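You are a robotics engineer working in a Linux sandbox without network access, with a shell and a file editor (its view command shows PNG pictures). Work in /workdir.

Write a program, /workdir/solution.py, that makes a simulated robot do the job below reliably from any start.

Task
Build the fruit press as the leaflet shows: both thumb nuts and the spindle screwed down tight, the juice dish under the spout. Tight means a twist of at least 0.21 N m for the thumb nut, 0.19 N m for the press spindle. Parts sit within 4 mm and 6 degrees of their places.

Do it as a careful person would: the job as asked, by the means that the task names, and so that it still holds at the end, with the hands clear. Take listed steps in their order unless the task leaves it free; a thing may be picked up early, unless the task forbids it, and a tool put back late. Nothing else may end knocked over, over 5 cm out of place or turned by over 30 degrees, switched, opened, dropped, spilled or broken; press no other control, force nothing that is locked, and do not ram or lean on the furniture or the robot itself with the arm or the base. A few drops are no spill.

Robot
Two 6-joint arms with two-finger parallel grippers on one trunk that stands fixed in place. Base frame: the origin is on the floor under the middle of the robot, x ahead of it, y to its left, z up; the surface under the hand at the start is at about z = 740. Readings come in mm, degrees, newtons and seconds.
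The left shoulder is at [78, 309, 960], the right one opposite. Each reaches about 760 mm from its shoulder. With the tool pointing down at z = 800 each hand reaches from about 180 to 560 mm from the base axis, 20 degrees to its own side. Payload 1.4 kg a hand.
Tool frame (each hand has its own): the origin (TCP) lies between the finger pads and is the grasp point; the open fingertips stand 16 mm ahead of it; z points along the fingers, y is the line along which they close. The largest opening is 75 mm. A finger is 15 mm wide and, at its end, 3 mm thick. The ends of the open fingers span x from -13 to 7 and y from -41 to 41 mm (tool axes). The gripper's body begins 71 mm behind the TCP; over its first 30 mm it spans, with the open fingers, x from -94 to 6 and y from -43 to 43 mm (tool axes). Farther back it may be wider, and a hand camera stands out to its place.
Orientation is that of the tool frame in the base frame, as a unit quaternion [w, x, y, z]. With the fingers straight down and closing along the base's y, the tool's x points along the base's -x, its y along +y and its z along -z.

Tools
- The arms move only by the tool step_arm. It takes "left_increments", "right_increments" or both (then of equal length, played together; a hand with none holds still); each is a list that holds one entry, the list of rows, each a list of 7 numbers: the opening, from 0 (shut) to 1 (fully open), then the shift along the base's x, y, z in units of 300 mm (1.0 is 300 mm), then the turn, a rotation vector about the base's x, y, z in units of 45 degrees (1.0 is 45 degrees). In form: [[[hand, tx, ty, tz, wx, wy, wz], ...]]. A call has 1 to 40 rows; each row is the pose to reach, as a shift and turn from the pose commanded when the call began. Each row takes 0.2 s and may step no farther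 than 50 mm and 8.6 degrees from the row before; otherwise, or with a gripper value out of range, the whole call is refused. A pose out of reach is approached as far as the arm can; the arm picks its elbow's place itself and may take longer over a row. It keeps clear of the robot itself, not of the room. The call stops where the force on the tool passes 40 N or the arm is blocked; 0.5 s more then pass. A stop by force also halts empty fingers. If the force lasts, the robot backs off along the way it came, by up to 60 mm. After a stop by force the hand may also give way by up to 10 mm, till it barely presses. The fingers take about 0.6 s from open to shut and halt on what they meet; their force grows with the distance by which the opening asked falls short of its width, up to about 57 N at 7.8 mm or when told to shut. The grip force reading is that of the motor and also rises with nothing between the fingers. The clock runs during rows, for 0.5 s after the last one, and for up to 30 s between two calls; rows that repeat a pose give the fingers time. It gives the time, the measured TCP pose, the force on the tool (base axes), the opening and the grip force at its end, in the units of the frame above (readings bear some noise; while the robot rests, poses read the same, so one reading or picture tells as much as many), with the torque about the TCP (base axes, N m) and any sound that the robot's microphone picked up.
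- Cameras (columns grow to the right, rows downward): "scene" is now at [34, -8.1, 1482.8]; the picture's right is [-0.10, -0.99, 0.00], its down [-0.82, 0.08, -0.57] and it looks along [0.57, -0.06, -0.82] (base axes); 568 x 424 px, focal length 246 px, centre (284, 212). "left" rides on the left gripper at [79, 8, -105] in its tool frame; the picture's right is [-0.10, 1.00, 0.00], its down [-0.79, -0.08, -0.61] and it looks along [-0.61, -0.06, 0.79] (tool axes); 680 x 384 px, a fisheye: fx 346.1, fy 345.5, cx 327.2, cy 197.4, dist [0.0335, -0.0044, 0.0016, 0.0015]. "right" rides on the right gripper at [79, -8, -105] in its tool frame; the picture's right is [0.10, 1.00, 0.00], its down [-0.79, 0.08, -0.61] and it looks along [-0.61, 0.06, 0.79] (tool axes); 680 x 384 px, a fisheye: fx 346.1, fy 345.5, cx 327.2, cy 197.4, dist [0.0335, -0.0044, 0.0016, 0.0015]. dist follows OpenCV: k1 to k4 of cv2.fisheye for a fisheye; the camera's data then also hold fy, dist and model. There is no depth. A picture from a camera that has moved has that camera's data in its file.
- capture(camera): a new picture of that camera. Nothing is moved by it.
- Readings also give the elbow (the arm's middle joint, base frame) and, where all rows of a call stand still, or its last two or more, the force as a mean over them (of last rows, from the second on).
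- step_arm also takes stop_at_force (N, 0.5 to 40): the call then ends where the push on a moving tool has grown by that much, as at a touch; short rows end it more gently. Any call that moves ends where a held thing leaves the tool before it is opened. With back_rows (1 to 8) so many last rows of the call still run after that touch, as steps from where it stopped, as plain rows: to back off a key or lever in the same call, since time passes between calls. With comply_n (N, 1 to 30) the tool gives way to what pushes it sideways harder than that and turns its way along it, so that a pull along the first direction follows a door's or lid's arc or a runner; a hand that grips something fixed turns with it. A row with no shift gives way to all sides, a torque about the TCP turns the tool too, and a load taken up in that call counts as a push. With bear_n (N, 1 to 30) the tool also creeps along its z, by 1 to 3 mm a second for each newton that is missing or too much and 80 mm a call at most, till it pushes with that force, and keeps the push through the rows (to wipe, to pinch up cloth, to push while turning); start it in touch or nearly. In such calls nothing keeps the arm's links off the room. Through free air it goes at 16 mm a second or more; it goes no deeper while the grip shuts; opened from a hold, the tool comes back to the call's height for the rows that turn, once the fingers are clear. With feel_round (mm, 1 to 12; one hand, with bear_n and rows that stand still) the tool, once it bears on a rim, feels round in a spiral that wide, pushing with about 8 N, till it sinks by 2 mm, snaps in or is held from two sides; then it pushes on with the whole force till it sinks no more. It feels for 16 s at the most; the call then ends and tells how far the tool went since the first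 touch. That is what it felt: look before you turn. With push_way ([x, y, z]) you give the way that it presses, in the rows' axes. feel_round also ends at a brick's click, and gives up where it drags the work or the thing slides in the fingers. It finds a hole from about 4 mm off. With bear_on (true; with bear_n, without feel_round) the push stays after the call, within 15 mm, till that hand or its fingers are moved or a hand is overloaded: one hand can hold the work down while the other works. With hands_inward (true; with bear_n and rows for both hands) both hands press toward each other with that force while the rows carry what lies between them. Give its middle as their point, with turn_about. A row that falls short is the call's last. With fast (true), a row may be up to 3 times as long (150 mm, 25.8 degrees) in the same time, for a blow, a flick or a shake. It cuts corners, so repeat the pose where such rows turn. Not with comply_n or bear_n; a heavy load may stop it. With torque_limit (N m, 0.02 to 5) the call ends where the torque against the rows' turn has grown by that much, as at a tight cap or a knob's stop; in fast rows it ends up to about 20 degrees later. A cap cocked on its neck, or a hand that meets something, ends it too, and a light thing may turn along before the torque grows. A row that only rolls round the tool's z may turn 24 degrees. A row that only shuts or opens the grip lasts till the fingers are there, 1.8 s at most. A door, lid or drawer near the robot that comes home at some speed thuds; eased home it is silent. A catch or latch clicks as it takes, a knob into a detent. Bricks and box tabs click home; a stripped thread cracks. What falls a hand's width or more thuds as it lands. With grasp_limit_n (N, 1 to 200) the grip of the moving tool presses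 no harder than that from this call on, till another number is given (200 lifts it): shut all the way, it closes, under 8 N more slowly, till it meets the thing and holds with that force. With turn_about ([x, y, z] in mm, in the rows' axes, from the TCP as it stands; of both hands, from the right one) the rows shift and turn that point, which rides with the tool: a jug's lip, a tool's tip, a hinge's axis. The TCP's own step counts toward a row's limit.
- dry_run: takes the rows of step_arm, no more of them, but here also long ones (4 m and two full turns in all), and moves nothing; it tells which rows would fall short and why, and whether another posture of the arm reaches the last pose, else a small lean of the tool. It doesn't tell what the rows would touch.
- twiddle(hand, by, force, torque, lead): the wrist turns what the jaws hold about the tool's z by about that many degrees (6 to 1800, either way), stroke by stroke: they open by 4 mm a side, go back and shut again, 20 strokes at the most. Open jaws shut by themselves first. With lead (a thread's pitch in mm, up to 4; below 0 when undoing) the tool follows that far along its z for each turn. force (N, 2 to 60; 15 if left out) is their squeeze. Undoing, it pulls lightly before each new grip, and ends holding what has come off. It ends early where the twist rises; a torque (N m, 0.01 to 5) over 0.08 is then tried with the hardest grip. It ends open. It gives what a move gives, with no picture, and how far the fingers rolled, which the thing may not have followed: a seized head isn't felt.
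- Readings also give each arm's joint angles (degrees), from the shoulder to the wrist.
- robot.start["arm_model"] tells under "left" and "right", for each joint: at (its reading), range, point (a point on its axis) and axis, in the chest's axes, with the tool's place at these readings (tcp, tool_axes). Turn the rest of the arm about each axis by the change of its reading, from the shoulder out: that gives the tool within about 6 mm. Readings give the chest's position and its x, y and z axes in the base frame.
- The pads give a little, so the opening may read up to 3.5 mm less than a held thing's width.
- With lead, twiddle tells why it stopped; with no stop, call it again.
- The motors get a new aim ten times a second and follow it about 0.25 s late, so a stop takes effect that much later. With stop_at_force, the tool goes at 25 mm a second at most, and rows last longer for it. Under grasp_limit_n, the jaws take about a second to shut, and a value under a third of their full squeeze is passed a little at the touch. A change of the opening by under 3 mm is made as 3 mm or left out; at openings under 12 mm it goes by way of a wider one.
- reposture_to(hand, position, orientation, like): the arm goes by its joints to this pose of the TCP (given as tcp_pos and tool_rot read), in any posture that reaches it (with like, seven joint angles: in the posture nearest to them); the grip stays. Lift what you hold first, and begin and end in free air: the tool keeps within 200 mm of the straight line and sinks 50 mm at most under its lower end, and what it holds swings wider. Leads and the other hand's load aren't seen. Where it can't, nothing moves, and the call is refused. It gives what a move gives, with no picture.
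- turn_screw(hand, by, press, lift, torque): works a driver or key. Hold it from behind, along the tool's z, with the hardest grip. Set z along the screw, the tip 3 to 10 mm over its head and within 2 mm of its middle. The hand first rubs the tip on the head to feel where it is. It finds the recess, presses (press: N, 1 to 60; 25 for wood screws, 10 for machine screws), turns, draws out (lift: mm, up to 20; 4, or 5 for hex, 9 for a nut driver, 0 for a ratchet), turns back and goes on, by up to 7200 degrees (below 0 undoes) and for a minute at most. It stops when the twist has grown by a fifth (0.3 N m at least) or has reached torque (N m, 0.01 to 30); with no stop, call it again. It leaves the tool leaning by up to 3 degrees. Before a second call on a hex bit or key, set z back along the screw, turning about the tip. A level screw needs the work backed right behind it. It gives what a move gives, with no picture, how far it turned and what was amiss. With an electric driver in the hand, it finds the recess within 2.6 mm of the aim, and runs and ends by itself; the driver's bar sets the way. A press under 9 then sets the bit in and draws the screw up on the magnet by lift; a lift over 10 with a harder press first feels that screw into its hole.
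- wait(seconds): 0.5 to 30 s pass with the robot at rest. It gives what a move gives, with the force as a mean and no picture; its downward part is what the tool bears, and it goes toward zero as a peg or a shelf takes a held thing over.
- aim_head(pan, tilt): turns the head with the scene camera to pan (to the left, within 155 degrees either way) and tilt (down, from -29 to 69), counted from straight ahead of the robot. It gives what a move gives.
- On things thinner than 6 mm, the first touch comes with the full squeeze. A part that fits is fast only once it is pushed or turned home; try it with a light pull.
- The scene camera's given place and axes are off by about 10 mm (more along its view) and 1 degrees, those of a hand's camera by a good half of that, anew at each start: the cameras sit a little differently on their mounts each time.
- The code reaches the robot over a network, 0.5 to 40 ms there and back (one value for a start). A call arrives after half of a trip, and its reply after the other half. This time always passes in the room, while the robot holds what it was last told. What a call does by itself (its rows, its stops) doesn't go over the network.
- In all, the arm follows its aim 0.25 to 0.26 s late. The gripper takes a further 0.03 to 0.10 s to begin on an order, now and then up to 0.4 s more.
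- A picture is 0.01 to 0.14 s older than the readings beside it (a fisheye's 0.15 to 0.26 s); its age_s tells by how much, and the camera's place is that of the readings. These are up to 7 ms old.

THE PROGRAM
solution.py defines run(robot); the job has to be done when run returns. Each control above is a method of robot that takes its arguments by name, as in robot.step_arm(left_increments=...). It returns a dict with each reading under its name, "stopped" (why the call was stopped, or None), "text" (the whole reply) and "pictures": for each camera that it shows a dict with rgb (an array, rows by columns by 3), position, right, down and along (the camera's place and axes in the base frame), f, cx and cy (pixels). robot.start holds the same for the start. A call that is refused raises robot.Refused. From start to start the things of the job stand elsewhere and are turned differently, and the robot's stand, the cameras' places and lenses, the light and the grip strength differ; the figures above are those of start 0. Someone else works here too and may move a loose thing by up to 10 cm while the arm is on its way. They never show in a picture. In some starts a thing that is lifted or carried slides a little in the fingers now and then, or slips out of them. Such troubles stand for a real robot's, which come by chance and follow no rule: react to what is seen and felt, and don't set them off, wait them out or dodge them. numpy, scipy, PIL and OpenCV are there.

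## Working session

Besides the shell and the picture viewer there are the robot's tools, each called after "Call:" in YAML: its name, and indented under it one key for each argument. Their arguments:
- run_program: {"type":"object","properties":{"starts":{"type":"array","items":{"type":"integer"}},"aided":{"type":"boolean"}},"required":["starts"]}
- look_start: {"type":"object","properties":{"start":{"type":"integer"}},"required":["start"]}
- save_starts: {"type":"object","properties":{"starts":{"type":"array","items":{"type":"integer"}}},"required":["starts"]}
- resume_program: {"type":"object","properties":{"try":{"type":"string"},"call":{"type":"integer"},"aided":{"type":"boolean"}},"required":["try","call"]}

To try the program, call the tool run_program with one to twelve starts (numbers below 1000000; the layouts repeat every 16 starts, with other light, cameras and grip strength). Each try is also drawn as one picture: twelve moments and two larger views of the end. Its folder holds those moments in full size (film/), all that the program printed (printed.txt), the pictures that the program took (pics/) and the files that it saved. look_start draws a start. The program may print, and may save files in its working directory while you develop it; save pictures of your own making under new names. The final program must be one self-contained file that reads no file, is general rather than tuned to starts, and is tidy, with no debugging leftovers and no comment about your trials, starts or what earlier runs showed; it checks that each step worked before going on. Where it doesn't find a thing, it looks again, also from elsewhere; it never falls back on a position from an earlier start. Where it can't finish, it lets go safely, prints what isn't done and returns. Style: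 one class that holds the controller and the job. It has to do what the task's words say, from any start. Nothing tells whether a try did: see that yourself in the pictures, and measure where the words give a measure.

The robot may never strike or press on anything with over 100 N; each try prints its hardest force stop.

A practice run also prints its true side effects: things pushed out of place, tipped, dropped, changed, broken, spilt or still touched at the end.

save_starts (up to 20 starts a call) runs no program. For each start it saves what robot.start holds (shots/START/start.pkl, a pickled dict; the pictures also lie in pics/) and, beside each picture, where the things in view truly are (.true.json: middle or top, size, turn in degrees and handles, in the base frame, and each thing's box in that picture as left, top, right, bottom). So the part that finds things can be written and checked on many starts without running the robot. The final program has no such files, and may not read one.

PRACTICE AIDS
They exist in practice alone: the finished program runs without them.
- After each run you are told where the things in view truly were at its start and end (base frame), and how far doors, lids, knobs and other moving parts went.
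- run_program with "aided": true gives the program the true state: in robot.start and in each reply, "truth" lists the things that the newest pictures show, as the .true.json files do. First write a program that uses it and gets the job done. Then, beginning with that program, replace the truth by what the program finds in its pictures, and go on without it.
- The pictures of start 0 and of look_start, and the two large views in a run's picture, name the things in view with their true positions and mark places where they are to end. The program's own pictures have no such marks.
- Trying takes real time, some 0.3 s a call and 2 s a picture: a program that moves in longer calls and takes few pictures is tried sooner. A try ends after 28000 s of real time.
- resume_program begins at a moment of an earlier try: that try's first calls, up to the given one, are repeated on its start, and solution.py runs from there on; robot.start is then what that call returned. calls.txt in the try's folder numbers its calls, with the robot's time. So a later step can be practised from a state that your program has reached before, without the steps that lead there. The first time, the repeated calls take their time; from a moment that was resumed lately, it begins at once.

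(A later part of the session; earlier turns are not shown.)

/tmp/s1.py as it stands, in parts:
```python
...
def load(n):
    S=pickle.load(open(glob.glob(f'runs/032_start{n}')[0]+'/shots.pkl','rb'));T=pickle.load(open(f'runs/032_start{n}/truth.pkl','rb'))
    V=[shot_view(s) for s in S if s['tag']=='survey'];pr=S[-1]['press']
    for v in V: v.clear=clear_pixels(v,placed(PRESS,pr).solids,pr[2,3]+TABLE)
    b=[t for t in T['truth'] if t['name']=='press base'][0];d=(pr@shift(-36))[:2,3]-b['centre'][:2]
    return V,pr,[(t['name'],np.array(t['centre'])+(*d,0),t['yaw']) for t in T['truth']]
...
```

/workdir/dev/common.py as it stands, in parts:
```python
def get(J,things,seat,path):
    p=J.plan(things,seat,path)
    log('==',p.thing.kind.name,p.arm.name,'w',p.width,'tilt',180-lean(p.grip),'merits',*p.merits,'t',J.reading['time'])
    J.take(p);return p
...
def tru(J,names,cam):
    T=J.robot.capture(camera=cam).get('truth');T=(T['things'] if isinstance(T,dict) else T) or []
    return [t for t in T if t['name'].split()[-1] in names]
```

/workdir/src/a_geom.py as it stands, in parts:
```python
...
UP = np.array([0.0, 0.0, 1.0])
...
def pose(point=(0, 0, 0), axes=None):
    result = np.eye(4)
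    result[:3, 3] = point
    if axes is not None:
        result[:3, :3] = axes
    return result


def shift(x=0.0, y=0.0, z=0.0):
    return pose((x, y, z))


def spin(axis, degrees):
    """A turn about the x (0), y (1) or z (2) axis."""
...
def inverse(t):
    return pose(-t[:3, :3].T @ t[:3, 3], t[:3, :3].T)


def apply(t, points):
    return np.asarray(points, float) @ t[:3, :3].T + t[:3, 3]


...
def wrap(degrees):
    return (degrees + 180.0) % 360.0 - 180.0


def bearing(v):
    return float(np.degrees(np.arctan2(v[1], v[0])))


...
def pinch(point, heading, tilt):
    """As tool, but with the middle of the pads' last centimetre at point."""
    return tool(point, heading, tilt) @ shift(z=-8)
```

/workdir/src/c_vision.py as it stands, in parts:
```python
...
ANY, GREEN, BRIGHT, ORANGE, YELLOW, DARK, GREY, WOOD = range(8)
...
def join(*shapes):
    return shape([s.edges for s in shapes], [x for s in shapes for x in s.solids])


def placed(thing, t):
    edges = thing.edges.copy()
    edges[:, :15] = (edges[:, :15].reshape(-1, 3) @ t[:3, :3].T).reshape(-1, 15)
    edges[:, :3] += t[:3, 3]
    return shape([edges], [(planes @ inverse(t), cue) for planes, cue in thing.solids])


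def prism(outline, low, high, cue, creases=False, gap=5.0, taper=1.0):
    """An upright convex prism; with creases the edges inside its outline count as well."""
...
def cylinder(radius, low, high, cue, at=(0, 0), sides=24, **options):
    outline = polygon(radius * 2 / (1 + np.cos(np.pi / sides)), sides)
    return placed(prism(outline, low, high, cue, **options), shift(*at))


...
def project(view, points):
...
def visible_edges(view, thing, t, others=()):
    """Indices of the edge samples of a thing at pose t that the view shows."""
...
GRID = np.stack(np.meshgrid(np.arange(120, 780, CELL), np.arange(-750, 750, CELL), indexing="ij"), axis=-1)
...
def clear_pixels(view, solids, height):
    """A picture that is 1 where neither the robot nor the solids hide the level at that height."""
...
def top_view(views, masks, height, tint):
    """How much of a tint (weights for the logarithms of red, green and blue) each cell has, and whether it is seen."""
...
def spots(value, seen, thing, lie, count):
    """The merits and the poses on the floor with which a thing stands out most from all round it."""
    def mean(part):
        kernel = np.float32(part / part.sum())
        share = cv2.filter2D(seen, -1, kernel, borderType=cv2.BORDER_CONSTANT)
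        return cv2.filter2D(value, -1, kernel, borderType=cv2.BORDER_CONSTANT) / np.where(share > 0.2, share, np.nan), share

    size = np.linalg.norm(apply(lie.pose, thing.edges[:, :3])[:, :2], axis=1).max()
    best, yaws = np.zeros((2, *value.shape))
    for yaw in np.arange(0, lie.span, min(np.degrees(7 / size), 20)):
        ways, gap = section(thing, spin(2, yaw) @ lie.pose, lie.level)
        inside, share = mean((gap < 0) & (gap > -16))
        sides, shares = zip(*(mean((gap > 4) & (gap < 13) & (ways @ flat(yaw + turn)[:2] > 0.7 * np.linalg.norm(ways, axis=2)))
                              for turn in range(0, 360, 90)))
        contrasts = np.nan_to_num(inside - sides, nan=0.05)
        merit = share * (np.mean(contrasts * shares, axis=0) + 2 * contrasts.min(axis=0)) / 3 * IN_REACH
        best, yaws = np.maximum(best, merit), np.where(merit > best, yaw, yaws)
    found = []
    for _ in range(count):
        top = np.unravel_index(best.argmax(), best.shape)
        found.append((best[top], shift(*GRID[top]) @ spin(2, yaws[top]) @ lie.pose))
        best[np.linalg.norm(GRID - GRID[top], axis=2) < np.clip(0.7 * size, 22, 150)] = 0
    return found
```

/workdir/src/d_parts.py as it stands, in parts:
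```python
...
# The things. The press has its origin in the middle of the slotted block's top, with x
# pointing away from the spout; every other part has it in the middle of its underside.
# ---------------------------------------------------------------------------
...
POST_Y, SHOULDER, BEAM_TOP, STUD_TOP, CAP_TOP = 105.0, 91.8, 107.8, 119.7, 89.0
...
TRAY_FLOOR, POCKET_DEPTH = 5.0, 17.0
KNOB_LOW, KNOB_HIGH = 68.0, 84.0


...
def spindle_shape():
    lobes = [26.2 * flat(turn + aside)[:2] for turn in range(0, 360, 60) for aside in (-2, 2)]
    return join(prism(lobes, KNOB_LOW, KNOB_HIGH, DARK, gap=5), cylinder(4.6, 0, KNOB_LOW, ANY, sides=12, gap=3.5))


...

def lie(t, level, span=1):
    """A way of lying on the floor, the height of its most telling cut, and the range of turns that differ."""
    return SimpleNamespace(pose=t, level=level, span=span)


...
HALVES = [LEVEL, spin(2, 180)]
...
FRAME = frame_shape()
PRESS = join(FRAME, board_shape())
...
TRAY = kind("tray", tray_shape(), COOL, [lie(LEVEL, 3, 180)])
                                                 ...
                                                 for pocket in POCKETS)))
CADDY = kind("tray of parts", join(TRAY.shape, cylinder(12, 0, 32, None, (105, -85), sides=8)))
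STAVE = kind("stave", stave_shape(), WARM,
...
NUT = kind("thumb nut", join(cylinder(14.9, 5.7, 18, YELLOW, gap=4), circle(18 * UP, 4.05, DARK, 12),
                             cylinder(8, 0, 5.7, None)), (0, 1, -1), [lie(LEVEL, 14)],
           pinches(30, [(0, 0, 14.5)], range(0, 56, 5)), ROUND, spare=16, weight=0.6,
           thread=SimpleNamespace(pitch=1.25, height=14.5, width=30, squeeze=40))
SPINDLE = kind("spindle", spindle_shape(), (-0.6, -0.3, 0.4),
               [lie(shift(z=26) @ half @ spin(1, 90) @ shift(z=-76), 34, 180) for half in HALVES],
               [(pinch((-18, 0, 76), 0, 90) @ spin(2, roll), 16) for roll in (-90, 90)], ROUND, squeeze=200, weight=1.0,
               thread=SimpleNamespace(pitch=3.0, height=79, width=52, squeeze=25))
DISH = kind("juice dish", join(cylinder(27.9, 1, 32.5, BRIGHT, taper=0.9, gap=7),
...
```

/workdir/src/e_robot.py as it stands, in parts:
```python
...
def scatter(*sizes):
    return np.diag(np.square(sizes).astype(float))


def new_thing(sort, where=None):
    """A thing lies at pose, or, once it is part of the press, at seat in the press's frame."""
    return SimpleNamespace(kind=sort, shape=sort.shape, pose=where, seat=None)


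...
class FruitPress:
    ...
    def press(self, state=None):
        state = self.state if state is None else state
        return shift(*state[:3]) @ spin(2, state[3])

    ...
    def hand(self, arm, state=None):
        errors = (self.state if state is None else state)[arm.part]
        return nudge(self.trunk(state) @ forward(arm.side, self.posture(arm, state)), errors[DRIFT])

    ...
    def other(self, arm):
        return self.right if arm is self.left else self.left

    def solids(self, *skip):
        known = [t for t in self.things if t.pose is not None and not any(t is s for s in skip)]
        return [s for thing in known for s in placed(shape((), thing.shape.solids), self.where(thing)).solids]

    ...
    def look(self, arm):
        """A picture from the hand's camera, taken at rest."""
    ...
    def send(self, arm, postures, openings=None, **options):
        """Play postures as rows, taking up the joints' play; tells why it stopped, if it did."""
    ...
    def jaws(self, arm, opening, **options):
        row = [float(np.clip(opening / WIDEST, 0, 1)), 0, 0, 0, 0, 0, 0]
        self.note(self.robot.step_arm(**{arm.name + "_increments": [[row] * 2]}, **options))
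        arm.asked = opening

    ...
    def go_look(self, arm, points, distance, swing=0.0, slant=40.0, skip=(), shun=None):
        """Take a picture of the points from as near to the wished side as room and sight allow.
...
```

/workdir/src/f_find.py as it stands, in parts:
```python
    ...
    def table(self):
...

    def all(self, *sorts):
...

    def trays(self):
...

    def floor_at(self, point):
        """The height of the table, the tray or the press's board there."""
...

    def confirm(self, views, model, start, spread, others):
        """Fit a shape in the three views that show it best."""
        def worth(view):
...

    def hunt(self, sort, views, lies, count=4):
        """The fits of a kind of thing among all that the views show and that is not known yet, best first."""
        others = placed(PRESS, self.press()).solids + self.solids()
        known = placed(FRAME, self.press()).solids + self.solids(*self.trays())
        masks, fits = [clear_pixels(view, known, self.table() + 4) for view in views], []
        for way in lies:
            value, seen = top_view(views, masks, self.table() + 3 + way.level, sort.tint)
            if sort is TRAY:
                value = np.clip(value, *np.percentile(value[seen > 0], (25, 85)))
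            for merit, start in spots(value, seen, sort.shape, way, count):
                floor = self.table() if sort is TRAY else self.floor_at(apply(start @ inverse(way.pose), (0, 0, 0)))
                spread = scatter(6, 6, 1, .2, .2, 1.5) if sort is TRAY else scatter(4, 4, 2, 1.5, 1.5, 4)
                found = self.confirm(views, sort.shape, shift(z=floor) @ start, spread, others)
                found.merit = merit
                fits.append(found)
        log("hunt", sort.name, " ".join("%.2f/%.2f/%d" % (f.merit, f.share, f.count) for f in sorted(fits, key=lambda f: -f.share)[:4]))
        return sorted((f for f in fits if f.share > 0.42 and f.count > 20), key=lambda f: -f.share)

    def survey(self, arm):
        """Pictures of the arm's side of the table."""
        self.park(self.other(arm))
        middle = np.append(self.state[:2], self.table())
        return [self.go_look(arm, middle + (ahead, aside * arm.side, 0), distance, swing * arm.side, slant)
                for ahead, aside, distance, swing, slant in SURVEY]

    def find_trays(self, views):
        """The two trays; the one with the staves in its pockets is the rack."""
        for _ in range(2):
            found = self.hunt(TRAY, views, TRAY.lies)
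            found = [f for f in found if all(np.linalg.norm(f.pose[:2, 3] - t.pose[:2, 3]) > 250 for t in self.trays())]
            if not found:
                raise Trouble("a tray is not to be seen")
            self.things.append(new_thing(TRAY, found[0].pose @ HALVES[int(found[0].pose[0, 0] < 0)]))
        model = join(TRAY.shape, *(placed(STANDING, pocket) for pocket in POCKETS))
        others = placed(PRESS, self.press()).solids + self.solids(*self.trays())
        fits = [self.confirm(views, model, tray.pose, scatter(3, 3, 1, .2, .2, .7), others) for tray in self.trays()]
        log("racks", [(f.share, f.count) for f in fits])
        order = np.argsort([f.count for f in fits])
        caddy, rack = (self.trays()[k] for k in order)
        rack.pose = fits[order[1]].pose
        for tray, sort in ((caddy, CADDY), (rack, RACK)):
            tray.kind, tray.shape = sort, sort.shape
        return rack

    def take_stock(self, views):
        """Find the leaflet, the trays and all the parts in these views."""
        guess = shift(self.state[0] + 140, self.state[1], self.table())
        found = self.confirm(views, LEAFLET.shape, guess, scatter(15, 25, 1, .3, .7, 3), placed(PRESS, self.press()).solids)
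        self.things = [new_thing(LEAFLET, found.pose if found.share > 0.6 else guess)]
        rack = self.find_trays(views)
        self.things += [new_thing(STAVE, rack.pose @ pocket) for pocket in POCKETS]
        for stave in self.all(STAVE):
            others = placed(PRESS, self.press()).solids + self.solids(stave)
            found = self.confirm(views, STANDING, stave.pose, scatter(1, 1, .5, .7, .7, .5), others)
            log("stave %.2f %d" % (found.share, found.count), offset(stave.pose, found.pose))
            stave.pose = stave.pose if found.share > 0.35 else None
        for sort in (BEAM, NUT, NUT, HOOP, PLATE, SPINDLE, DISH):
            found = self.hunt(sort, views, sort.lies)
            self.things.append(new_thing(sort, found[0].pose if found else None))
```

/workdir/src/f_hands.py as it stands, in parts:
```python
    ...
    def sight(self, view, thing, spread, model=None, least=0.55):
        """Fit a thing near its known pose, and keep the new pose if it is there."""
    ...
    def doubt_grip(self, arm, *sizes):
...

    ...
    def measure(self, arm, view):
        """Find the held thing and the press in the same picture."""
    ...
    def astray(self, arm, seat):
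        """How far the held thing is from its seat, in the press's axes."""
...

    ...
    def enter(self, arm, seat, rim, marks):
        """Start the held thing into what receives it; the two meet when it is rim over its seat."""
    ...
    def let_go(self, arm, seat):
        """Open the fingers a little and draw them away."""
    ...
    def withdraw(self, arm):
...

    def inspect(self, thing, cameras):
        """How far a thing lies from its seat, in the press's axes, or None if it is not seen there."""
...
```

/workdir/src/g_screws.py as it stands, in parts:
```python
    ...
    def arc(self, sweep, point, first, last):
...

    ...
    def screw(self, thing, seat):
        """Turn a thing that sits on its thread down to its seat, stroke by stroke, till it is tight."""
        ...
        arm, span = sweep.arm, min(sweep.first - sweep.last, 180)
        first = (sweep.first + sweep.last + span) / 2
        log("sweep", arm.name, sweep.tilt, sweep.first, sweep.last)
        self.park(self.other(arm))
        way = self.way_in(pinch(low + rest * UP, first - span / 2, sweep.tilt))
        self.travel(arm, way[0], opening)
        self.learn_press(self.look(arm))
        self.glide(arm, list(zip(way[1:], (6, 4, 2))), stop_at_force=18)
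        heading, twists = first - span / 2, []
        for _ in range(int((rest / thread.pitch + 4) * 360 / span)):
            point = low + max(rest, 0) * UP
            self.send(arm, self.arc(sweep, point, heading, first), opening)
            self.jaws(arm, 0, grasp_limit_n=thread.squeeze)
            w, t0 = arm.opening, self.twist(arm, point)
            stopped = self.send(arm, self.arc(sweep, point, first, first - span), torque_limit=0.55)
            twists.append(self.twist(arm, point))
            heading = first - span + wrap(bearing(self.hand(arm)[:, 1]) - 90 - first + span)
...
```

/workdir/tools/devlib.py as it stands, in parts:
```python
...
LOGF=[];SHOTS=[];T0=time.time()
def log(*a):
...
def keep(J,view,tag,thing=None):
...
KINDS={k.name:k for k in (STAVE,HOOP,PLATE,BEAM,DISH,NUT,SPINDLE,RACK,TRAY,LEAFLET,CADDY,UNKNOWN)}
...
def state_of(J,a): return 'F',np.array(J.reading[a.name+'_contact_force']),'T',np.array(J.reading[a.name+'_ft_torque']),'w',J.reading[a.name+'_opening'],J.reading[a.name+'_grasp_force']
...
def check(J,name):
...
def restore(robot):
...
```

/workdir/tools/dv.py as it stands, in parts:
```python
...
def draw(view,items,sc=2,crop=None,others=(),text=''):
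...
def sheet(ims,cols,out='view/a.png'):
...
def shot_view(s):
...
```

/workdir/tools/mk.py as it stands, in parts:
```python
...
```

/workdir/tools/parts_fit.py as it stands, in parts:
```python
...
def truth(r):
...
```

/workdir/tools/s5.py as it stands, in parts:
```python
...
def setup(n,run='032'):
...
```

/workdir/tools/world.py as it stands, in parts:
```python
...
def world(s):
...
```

View /workdir/start0/pics/000_scene.png

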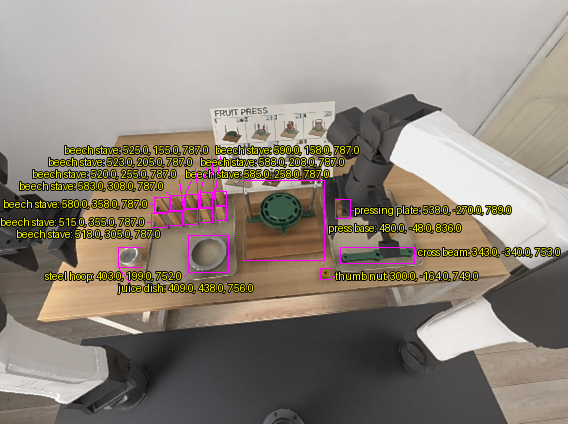

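```bash
cd /workdir; cat tools/dv.py; cat > /tmp/sp1.py <<'E'
exec(open('/workdir/tools/s5.py').read().split("if __name__")[0])
ims=[]
for n in (19,21,22,24,27,31):
    J,V,T=setup(n);F=pickle.load(open(f'view/found{n}.pkl','rb'))
    TT=pickle.load(open(f'runs/032_start{n}/truth.pkl','rb'))['truth']
    print(n,[(t['name'],t['centre'],t.get('size'),t['yaw'],t.get('tilt')) for t in TT if 'spind' in t['name']])
    sp=[p for k,p in F if k=='spindle'][0]
    cad=[p for k,p in F if k=='tray of parts'][0]
    c=[c for k,c,_ in T if 'spind' in k]
    c=c[0] if c else (apply(sp,(0,0,42)) if sp is not None else cad[:3,3])
    if sp is not None: print('  fit mid',apply(sp,(0,0,42)),'axis',sp[:3,2],'in tray',apply(inverse(cad)@sp,(0,0,76)),apply(inverse(cad)@sp,(0,0,0)))
    for v in sorted(V[:4],key=lambda v:np.linalg.norm(project(v,c)-(340,192)))[:2]:
        p=project(v,c);R=70
        ims.append(draw(v,[] ,3,(p[0]-R,p[1]-R,p[0]+R,p[1]+R),[],text=str(n)))
sheet(ims,4)
E
python /tmp/sp1.py
```

```text
# dev utilities on top of src/
import pickle,json,time,sys,glob,os
for _f in sorted(['x']): exec(compile(''.join(open(f).read()+'\n' for f in sorted(glob.glob('/workdir/src/[a-y]_*.py'))),'src','exec'))
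np.set_printoptions(precision=2,suppress=True,linewidth=170)
def given(c):
    R=np.array([c['right'],c['down'],c['along']],float).T;u,_,v=np.linalg.svd(R);return pose(c['position'],u@v)
def tcp(r,h): q=r[h+'_tool_rot'];return pose(r[h+'_tcp_pos'],Rotation.from_quat([*q[1:],q[0]]).as_matrix())
def draw(view,items,sc=2,crop=None,others=(),text=''):
    im=cv2.resize(np.clip(view.rgb,0,255).astype(np.uint8)[:,:,::-1],None,fx=sc,fy=sc,interpolation=cv2.INTER_CUBIC).copy()
    for k,(th,t) in enumerate(items):
        m=match_edges(view,th,t,others,3)
        if m is None: continue
        miss,merit,st=nearest_peaks(m,np.zeros(len(m.index)),1)
        for u,e,s_ in zip(m.pixels,miss,st):
            c=(0,255,255) if abs(e)<1.2 and s_>.3 else (255,0,255)
            cv2.circle(im,tuple(((u+.5)*sc*16-8).round().astype(int).tolist()),int(9*max(1,sc/2)),c,-1,cv2.LINE_AA,4)
    if crop is not None: x0,y0,x1,y1=[int(v*sc) for v in crop];im=im[max(y0,0):y1,max(x0,0):x1]
    if view.dist is not None: im=im[::-1,::-1].copy()
    cv2.putText(im,text,(4,14),0,.5,(255,0,0),1)
    return im
def sheet(ims,cols,out='view/a.png'):
    H=max(i.shape[0] for i in ims);W=max(i.shape[1] for i in ims)
    ims=[cv2.copyMakeBorder(i,0,H-i.shape[0],0,W-i.shape[1],0) for i in ims]
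    while len(ims)%cols: ims.append(ims[0]*0)
    cv2.imwrite(out,np.vstack([np.hstack(ims[i:i+cols]) for i in range(0,len(ims),cols)]))
def shot_view(s):
    v=make_view(dict(rgb=s['rgb'],f=s['lens'][0],fy=s['lens'][1],cx=s['lens'][2],cy=s['lens'][3],dist=s['dist']),s['place']);v.cover=s['cover'].astype(float);return v
19 []
  fit mid [ 494.68 -453.02  768.36] axis [-0.08 -1.    0.02] in tray [  72.12 -145.37   25.73] [ 79.32 -69.72  24.18]
21 []
  fit mid [ 437.62 -534.8   770.46] axis [-0.33 -0.94  0.06] in tray [  35.01 -175.82   29.32] [  59.16 -103.9    24.78]
22 []
24 []
  fit mid [ 469.47 -423.76  771.77] axis [-0.13  0.99  0.02] in tray [  5.76 -92.52  29.61] [  15.88 -167.83   28.4 ]
27 []
  fit mid [ 534.12 -374.06  773.84] axis [ 0.01  1.   -0.  ] in tray [ 81.74 -16.87  32.37] [ 81.43 -92.87  32.58]
31 []
  fit mid [ 361.31 -449.46  771.2 ] axis [ 0.48  0.88 -0.01] in tray [-28.15 -87.03  28.57] [ -61.99 -155.08   29.43]
```

View /workdir/view/a.png

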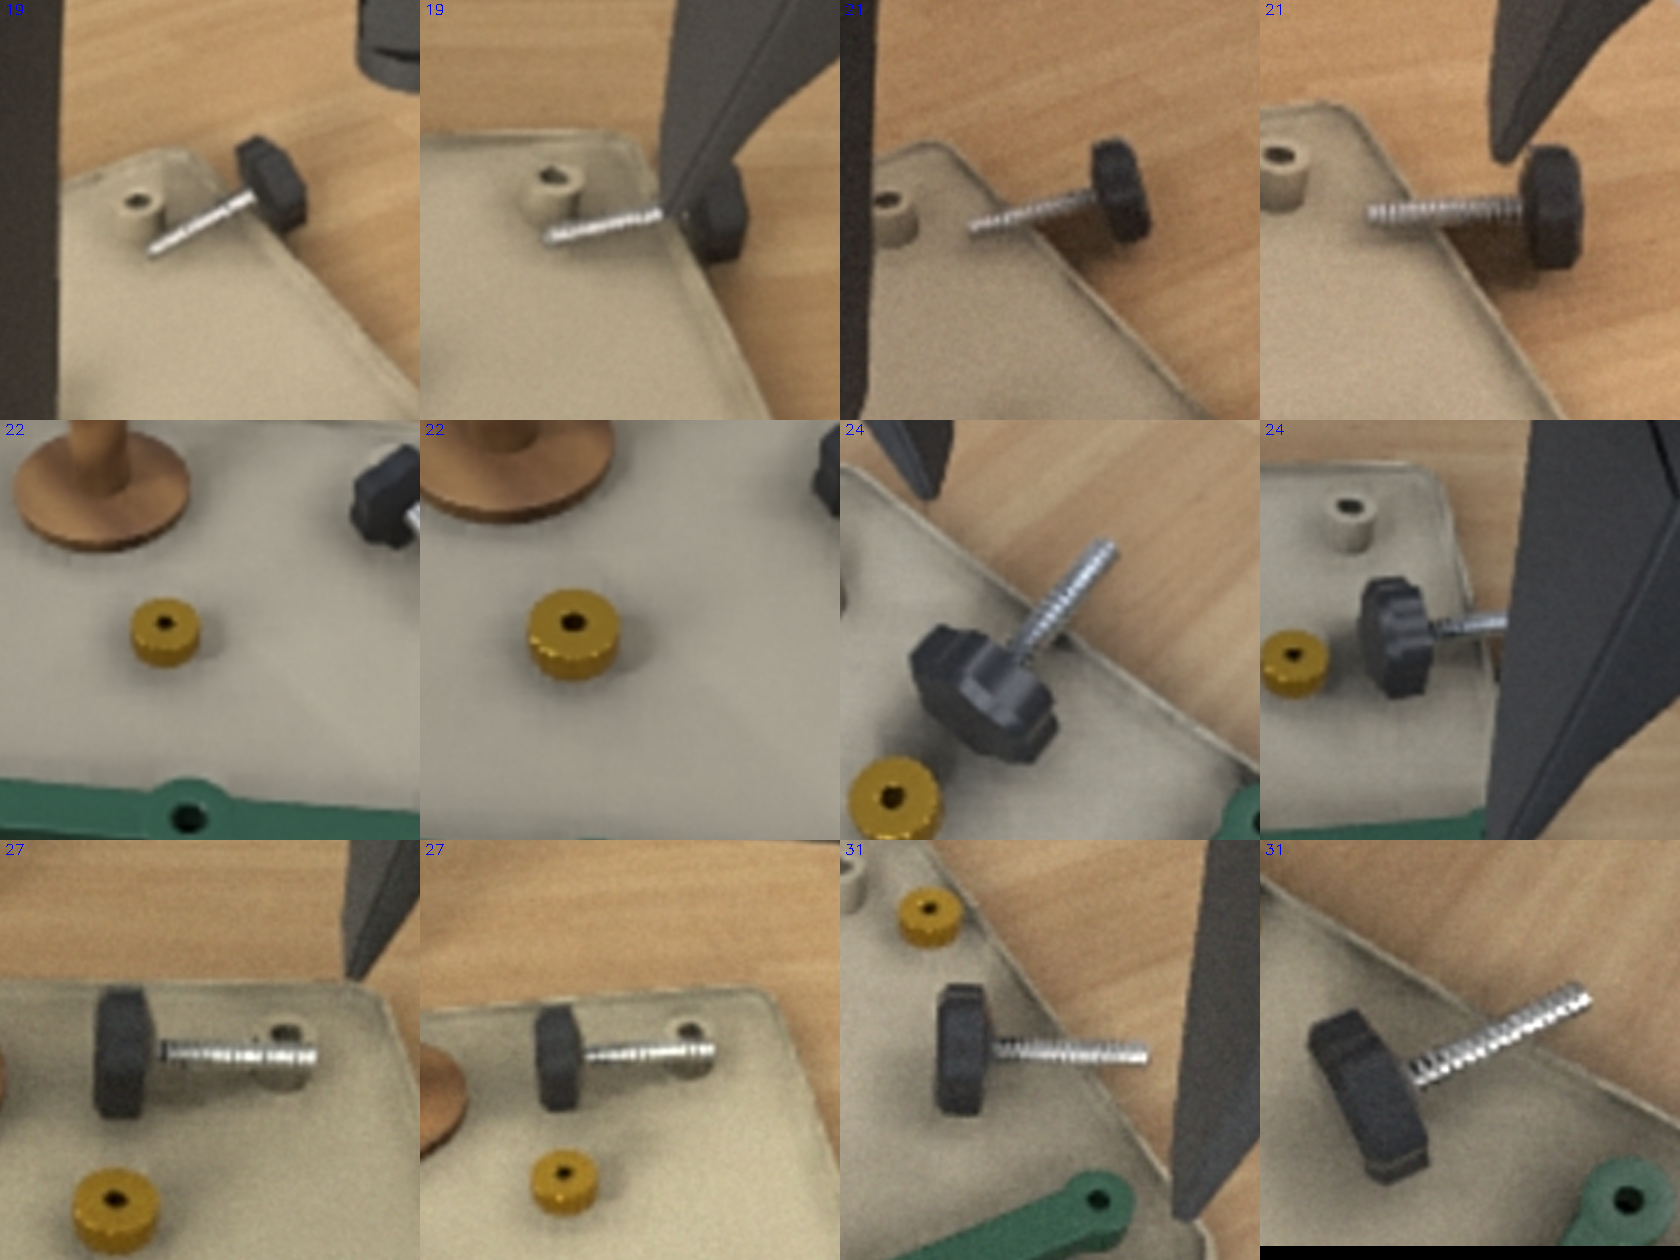

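```bash
cd /workdir; python - <<'E'
import re
p='src/d_parts.py';s=open(p).read()
s=s.replace("KNOB_LOW, KNOB_HIGH = 68.0, 84.0\n","SPINDLE_LENGTH = 76.0\n")
s=s.replace("return join(prism(lobes, KNOB_LOW, KNOB_HIGH, DARK, gap=5), cylinder(4.6, 0, KNOB_LOW, ANY, sides=12, gap=3.5))",
"return join(prism(lobes, -8, 8, DARK, gap=5), cylinder(4.6, -SPINDLE_LENGTH, -8, ANY, sides=12, gap=3.5))")
s=s.replace("[lie(shift(z=26) @ half @ spin(1, 90) @ shift(z=-76), 34, 180) for half in HALVES],\n               [(pinch((-18, 0, 76), 0, 90)","[lie(shift(z=25) @ half @ spin(1, 90), 34, 180) for half in HALVES],\n               [(pinch((-18, 0, 0), 0, 90)")
s=s.replace("pitch=3.0, height=79,","pitch=3.0, height=3,")
s=s.replace("# pointing away from the spout; every other part has it in the middle of its underside.","# pointing away from the spout. The spindle has it in the middle of its knob, every other\n# part in the middle of its underside.")
open(p,'w').write(s)
p='src/f_find.py';s=open(p).read()
s=s.replace("""                spread = scatter(6, 6, 1, .2, .2, 1.5) if sort is TRAY else scatter(4, 4, 2, 1.5, 1.5, 4)
""","""                spread = scatter(6, 6, 1, .2, .2, 1.5) if sort is TRAY else scatter(4, 4, 2, 1.5, 1.5, 4)
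                if sort is SPINDLE:
                    spread[3:, 3:] += 14 ** 2 * np.outer(start[:3, 2], start[:3, 2]) + scatter(2, 2, 8)
""")
open(p,'w').write(s)
E
cat > /tmp/sp2.py <<'E'
exec(open('/workdir/tools/s5.py').read().split("if __name__")[0])
ims=[]
for n in (19,21,22,24,27,31):
    J,V,T=setup(n);F=pickle.load(open(f'view/found{n}.pkl','rb'));t0=time.time();LOGF.clear()
    J.things=[new_thing(KINDS[k],p) for k,p in F if k!='spindle']
    cad=[p for k,p in F if k=='tray of parts'][0]
    f=J.hunt(SPINDLE,V,SPINDLE.lies);print(n,LOGF,'%.0f'%(time.time()-t0),f and (inverse(cad)@f[0].pose)[:3,2:].T.ravel())
    if not f: continue
    c=apply(f[0].pose,(0,0,-25))
    for v in sorted(V[:4],key=lambda v:np.linalg.norm(project(v,c)-(340,192)))[:2]:
        p=project(v,c);R=60
        ims.append(draw(v,[(SPINDLE.shape,f[0].pose),(cylinder(12,5,32,ANY,(105,-85),sides=16),cad)] ,3,(p[0]-R,p[1]-R,p[0]+R,p[1]+R),[],text=str(n)))
sheet(ims,4)
E
python /tmp/sp2.py
```

```text
19 ['hunt spindle 0.29/0.61/143 0.29/0.40/70 0.14/0.23/21 0.16/0.21/29'] 4 [   0.19   -0.98    0.05   74.69 -143.33   24.97]
21 ['hunt spindle 0.36/0.58/147 0.36/0.42/102 0.14/0.32/76 0.14/0.31/74'] 4 [  -0.34   -0.94    0.08   43.28 -181.06   22.8 ]
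22 ['hunt spindle 0.25/0.32/72 0.26/0.30/55 0.25/0.27/55 0.25/0.27/70'] 4 []
24 ['hunt spindle 0.14/0.78/171 0.14/0.50/131 0.21/0.30/75 0.13/0.26/37'] 4 [ -0.14   0.99   0.03   6.83 -92.94  28.22]
27 ['hunt spindle 0.30/0.72/171 0.30/0.51/118 0.24/0.39/54 0.24/0.34/83'] 3 [ -0.02   1.     0.02  82.36 -17.08  31.54]
31 ['hunt spindle 0.32/0.76/186 0.14/0.42/49 0.32/0.42/104 0.26/0.33/30'] 3 [  0.41   0.91   0.05 -28.5  -85.51  30.31]
```

View /workdir/view/a.png

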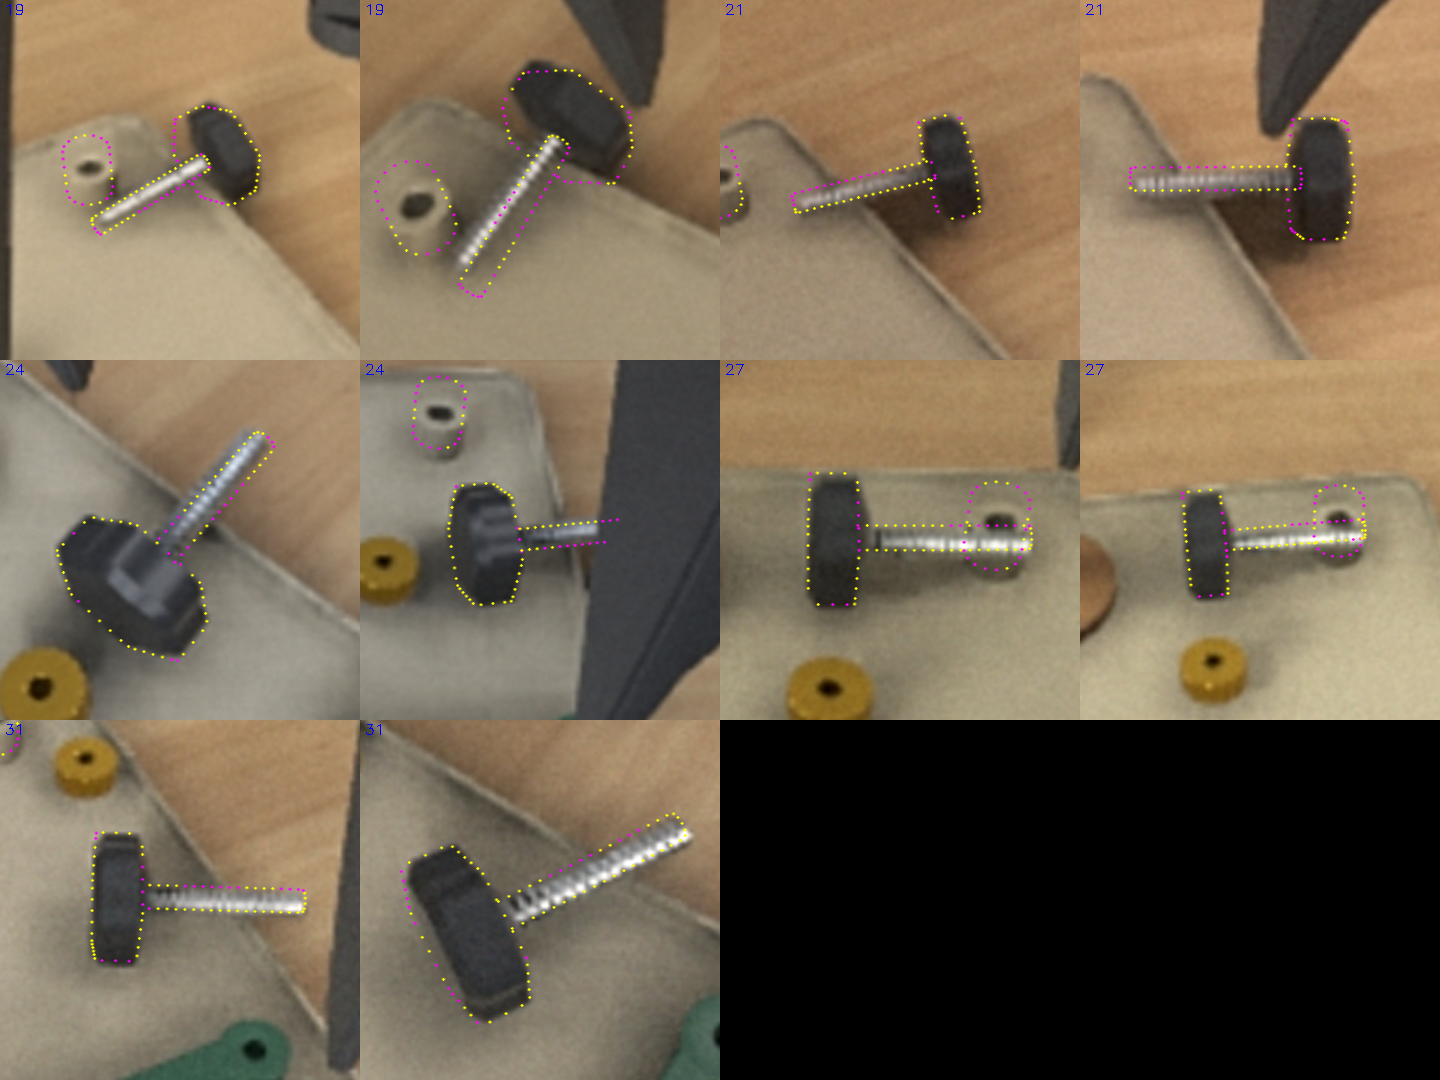

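```bash
cd /workdir; python - <<'E'
p='src/d_parts.py';s=open(p).read()
s=s.replace("cylinder(12, 0, 32, None, (105, -85), sides=8)","cylinder(12, 0, 27, None, (105, -85), sides=8)")
open(p,'w').write(s)
p='src/g_screws.py';s=open(p).read()
i=s.index("        heading, twists = first")
s=s[:i]+'''        heading, twist = first - span / 2, 0
        for _ in range(int((rest / thread.pitch + 4) * 360 / span)):
            point = low + max(rest, 0) * UP
            self.send(arm, self.arc(sweep, point, heading, first), opening)
            self.jaws(arm, 0, grasp_limit_n=thread.squeeze)
            w, t0 = arm.opening, self.twist(arm, point)
            stopped = self.send(arm, self.arc(sweep, point, first, first - span))
            twist = self.twist(arm, point)
            heading = first - span + wrap(bearing(self.hand(arm)[:, 1]) - 90 - first + span)
            log(stopped, "w", w, "twist", t0, twist, "rest", rest, "head", heading, "pinch", apply(self.hand(arm), (0, 0, 8)) - point, *state_of(self, arm))
            rest -= thread.pitch * (first - heading) / 360
            self.jaws(arm, opening)
            if DEVHOOK: DEVHOOK(self, arm)
            if stopped or twist > 0.3:
                break
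        thing.seat = seat
        return sweep, point, first, heading
'''
open(p,'w').write(s)
E
echo "DEVHOOK=None" >> tools/devlib.py
cat > dev/n4.py <<'E'
@guarded
def run(robot):
    J=restore(robot);a=J.right
    J.things=[t for t in J.things if not (t.kind is NUT and t.seat is None)]
    views=J.survey(a)
    for v in views: keep(J,v,'survey')
    f=J.hunt(TRAY,views,TRAY.lies)[0];J.things.append(new_thing(CADDY,f.pose@HALVES[int(f.pose[0,0]<0)]))
    for k in (NUT,SPINDLE): J.things.append(new_thing(k,J.hunt(k,views,k.lies)[0].pose));log(J.things[-1].pose[:3,2:].T.ravel())
    n2,sp=J.things[-2:];check(J,'stock')
    for sw,sl in ((0,20),(50,50),(-50,50)):
        v=J.go_look(a,apply(sp.pose,[(0,0,0),(0,0,-60)]),150,sw,sl,skip=[sp]);J.sight(v,sp,scatter(2,2,1,2,2,2));log(J.last_fit.share,tru(J,['spindle'],'right'));keep(J,v,'sp',sp)
    seat=shift(0,105,BEAM_TOP)
    p=get(J,[n2],seat,[(0,0,20),(0,0,6)]);a=p.arm;check(J,'nutheld')
    J.enter(a,p.seat,11.9,[(0,0,0),(0,0,10),(0,0,-8),(0,0,-25)]);J.doubt_grip(a,1,.3,1,.5,2,.5)
    for c in J.arms: J.measure(a,J.look(c));log(J.astray(a,p.seat))
    log(tru(J,['nut'],J.other(a).name))
    J.let_go(a,p.seat@shift(z=7.5));check(J,'nuton')
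    sw,pt,first,h=J.screw(n2,seat);a=sw.arm;J.withdraw(a);J.inspect(n2,[a]);check(J,'nuts')
    seat=shift(z=CAP_TOP+SPINDLE_LENGTH)
    p=get(J,[sp],seat,[(0,0,27),(0,0,13)]);a=p.arm;check(J,'spheld')
    J.enter(a,p.seat,18.8,[(0,0,-76),(0,0,-60),(0,0,-85),(0,0,-20)]);J.doubt_grip(a,1,.3,1,.5,2,.5)
    for c in J.arms: J.measure(a,J.look(c));log(J.astray(a,p.seat))
    log(tru(J,['spindle'],J.other(a).name));check(J,'spdown')
E
python tools/mk.py dev/n4.py 031 nut1
```

```text
resume 031_start4 call 455
1553 lines
```

Call:
resume_program:
  try: "031_start4"
  call: 455
  aided: true

```text
start 4: the program ran to its end; ended at 956 s after 13 calls; force stops 0; side effects: none; picture: runs/033_start4/film.png
truly, at the start (base frame, mm): press base middle [407.0, -89.0, 836.0], turned -84.0 degrees; beech stave middle [520.0, 319.0, 787.0], turned -89.0 degrees; beech stave middle [521.0, 269.0, 787.0], turned -89.0 degrees; beech stave middle [522.0, 219.0, 787.0], turned -89.0 degrees; beech stave middle [523.0, 169.0, 787.0], turned -89.0 degrees; beech stave middle [524.0, 119.0, 787.0], turned -89.0 degrees; beech stave middle [455.0, 318.0, 787.0], turned -89.0 degrees; beech stave middle [456.0, 268.0, 787.0], turned -89.0 degrees; beech stave middle [457.0, 218.0, 787.0], turned -89.0 degrees; beech stave middle [458.0, 168.0, 787.0], turned -89.0 degrees; beech stave middle [459.0, 118.0, 787.0], turned -89.0 degrees; steel hoop middle [338.0, 165.0, 752.0], turned -89.0 degrees; pressing plate middle [488.0, -320.0, 789.0], turned -90.0 degrees; cross beam middle [293.0, -390.0, 753.0], turned -90.0 degrees; juice dish middle [345.0, 283.0, 761.0], turned 44.0 degrees; thumb nut middle [395.0, -308.0, 754.0], turned 92.0 degrees
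truly, at the end (base frame, mm): press base middle [407.0, -89.0, 836.0], turned -84.0 degrees; beech stave middle [392.0, -90.0, 842.0], turned 96.0 degrees; beech stave middle [405.0, -118.0, 842.0], turned -47.0 degrees; beech stave middle [479.0, -51.0, 842.0], turned -48.0 degrees; beech stave middle [491.0, -79.0, 842.0], turned -84.0 degrees; beech stave middle [485.0, -109.0, 842.0], turned -120.0 degrees; beech stave middle [399.0, -60.0, 842.0], turned 60.0 degrees; beech stave middle [421.0, -40.0, 842.0], turned -156.0 degrees; beech stave middle [432.0, -134.0, 842.0], turned -10.0 degrees; beech stave middle [452.0, -36.0, 842.0], turned -10.0 degrees; beech stave middle [462.0, -130.0, 842.0], turned -156.0 degrees; steel hoop middle [441.0, -84.0, 880.0], turned -69.0 degrees; pressing plate middle [442.0, -83.0, 858.0], turned -84.0 degrees; cross beam middle [442.0, -85.0, 913.0], turned -84.0 degrees; juice dish middle [345.0, 283.0, 761.0], turned 44.0 degrees; thumb nut middle [453.0, -189.0, 930.0], turned -55.0 degrees
Traceback (most recent call last):
  File "solution.py", line 1457, in run
    try: f(robot)
         ~^^^^^^^
  File "solution.py", line 1536, in run
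    for k in (NUT,SPINDLE): J.things.append(new_thing(k,J.hunt(k,views,k.lies)[0].pose));log(J.things[-1].pose[:3,2:].T.ravel())
                                                        ~~~~~~~~~~~~~~~~~~~~~~^^^
IndexError: list index out of range
```

```bash
cd /workdir; head -8 runs/033*/out.txt | cut -c1-200; RAW=1 python tools/sv.py 033 "[0,1,2,3]" 1 2
```

```text
 #0 #1 #2 #3
hunt tray 0.18/0.79/213 0.05/0.63/41 0.02/0.10/26 0.03/0.08/6
hunt thumb nut 0.71/0.84/106 0.04/0.18/6 0.03/0.14/6 0.03/0.13/13
[   0.02   -0.02    1.    350.84 -512.64  743.51]
hunt spindle 0.17/0.34/31 0.16/0.34/28 0.17/0.32/25 0.19/0.27/18
Traceback (most recent call last):
  File "solution.py", line 1457, in run
    try: f(robot)
```

View /workdir/view/a.png

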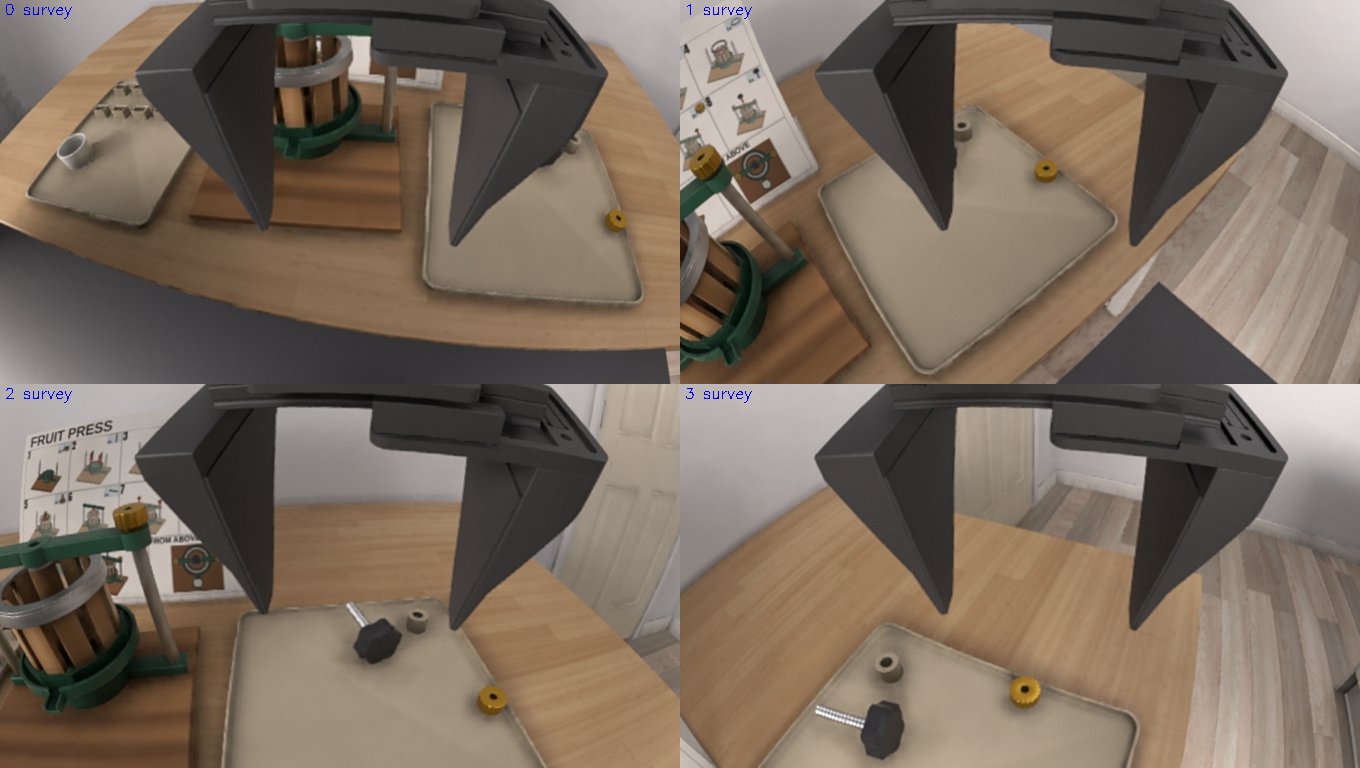

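```bash
cd /workdir; python - <<'E'
p='src/d_parts.py';s=open(p).read()
s=s.replace('''def lie(t, level, span=1):
    """A way of lying on the floor, the height of its most telling cut, and the range of turns that differ."""
    return SimpleNamespace(pose=t, level=level, span=span)''','''def lie(t, level, span=1, guesses=1):
    """A way of lying on the floor, with the height of its most telling cut.

    span is the range of turns in which that cut differs; guesses says how many more turns are to be tried.
    """
    return SimpleNamespace(pose=t, level=level, span=span, guesses=guesses)''')
s=s.replace("[lie(shift(z=25) @ half @ spin(1, 90), 34, 180) for half in HALVES]","[lie(shift(z=25) @ spin(1, 90), 28, 180, 14)]")
open(p,'w').write(s)
p='src/f_find.py';s=open(p).read()
i=s.index("    def hunt(");j=s.index("    def survey(")
s=s[:i]+'''    def hunt(self, sort, views, lies, count=4):
        """The best fit of a kind of thing among all that the views show and that is not known yet, if any."""
        others = placed(PRESS, self.press()).solids + self.solids()
        known = placed(FRAME, self.press()).solids + self.solids(*self.trays())
        masks, leads = [clear_pixels(view, known, self.table() + 4) for view in views], []
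        for way in lies:
            value, seen = top_view(views, masks, self.table() + 3 + way.level, sort.tint)
            if sort is TRAY:
                value = np.clip(value, *np.percentile(value[seen > 0], (25, 85)))
            leads += [(merit, place, way) for merit, place in spots(value, seen, sort.shape, way, count)]
        fits = []
        for merit, place, way in sorted(leads, key=lambda lead: -lead[0]):
            if sort is TRAY and any(np.linalg.norm(place[:2, 3] - t.pose[:2, 3]) < 250 for t in self.trays()):
                continue
            place = shift(z=self.table() if sort is TRAY else self.floor_at(place[:3, 3])) @ place
            for turn in np.arange(way.guesses) * 360 / way.guesses:
                start = place @ spin(2, turn) @ way.pose
                fits.append(self.confirm(views, sort.shape, start, first_doubt(sort, start), others))
                fits[-1].merit = merit
            if max(f.share for f in fits) > 0.62:
                break
        log("hunt", sort.name, " ".join("%.2f/%.2f/%d" % (f.merit, f.share, f.count) for f in sorted(fits, key=lambda f: -f.share)[:4]))
        return max((f for f in fits if f.share > 0.4 and f.count > 20), key=lambda f: f.share, default=None)

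'''+s[j:]
s=s.replace('''            found = [f for f in found if all(np.linalg.norm(f.pose[:2, 3] - t.pose[:2, 3]) > 250 for t in self.trays())]
''','').replace("found[0].pose","found.pose")
open(p,'w').write(s)
p='src/c_vision.py';s=open(p).read()
s=s.replace("found.append((best[top], shift(*GRID[top]) @ spin(2, yaws[top]) @ lie.pose))","found.append((best[top], shift(*GRID[top]) @ spin(2, yaws[top])))")
s=s.replace('"""The merits and the poses on the floor with which','"""The merits and the places on the floor at which')
open(p,'w').write(s)
p='src/e_robot.py';s=open(p).read()
s=s.replace('''def new_thing(''','''def first_doubt(sort, t):
    """The covariance of a pose t that was only read off the view from above."""
    if sort is TRAY:
        return scatter(6, 6, 1, .2, .2, 1.5)
    if sort is SPINDLE:
        roll = np.concatenate([np.zeros(3), 14 * t[:3, 2]])
        return scatter(5, 5, 2, 2.5, 2.5, 7) + np.outer(roll, roll)
    return scatter(4, 4, 2, 1.5, 1.5, 4)


def new_thing(''')
open(p,'w').write(s)
E
cat > /tmp/sp2.py <<'E'
exec(open('/workdir/tools/s5.py').read().split("if __name__")[0])
ims=[]
for n in (4,19,21,22,24,27,31):
    t0=time.time();LOGF.clear()
    if n==4:
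        S=pickle.load(open('runs/033_start4/shots.pkl','rb'));V=[shot_view(s) for s in S];J=world(4);J.state[:4]=*S[0]['press'][:3,3],bearing(S[0]['press'][:,0]);J.things=[new_thing(KINDS[k],p) for k,p in S[0]['things']]
        f=J.hunt(TRAY,V,TRAY.lies);J.things.append(new_thing(CADDY,f.pose@HALVES[int(f.pose[0,0]<0)]));cad=J.things[-1].pose
    else:
        J,V,T=setup(n);F=pickle.load(open(f'view/found{n}.pkl','rb'))
        J.things=[new_thing(KINDS[k],p) for k,p in F if k!='spindle']
        cad=[p for k,p in F if k=='tray of parts'][0]
    f=J.hunt(SPINDLE,V,SPINDLE.lies);print(n,LOGF,'%.0f'%(time.time()-t0),f and (inverse(cad)@f.pose)[:3,2:].T.ravel())
    if not f: continue
    c=apply(f.pose,(0,0,-25))
    for v in sorted(V[:4],key=lambda v:-len(visible_edges(v,SPINDLE.shape,f.pose))/np.linalg.norm(v.place[:3,3]-c))[:2]:
        p=project(v,c);R=55
        ims.append(draw(v,[(SPINDLE.shape,f.pose)] ,2.5,(p[0]-R,p[1]-R,p[0]+R,p[1]+R),[],text=str(n)))
sheet(ims,6)
E
python /tmp/sp2.py
```

```text
4 ['hunt tray 0.18/0.79/213', 'hunt spindle 0.23/0.82/137 0.23/0.80/135 0.23/0.36/85 0.23/0.35/68'] 7 [ -0.97  -0.25   0.    54.34 -22.6   27.37]
19 ['hunt spindle 0.21/0.59/136 0.14/0.55/127 0.21/0.51/128 0.14/0.51/110'] 5 [   0.18   -0.98    0.04   67.4  -140.16   29.92]
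21 ['hunt spindle 0.15/0.64/165 0.22/0.47/93 0.15/0.46/114 0.22/0.46/90'] 4 [  -0.32   -0.94    0.1    46.84 -184.03   18.94]
22 ['hunt spindle 0.25/0.76/197 0.25/0.71/175 0.25/0.60/137 0.25/0.48/105'] 3 [  0.88   0.47   0.02  64.88 -85.66  29.77]
24 ['hunt spindle 0.19/0.71/162 0.19/0.42/96 0.19/0.42/111 0.19/0.40/92'] 3 [ -0.19   0.98   0.01   6.03 -92.3   30.62]
27 ['hunt spindle 0.23/0.61/151 0.18/0.58/135 0.23/0.53/123 0.23/0.50/123'] 5 [ -0.14   0.99   0.01  78.88 -18.46  31.81]
31 ['hunt spindle 0.18/0.75/185 0.18/0.54/129 0.18/0.45/101 0.18/0.44/99'] 3 [  0.4    0.92   0.06 -28.72 -85.59  29.72]
```

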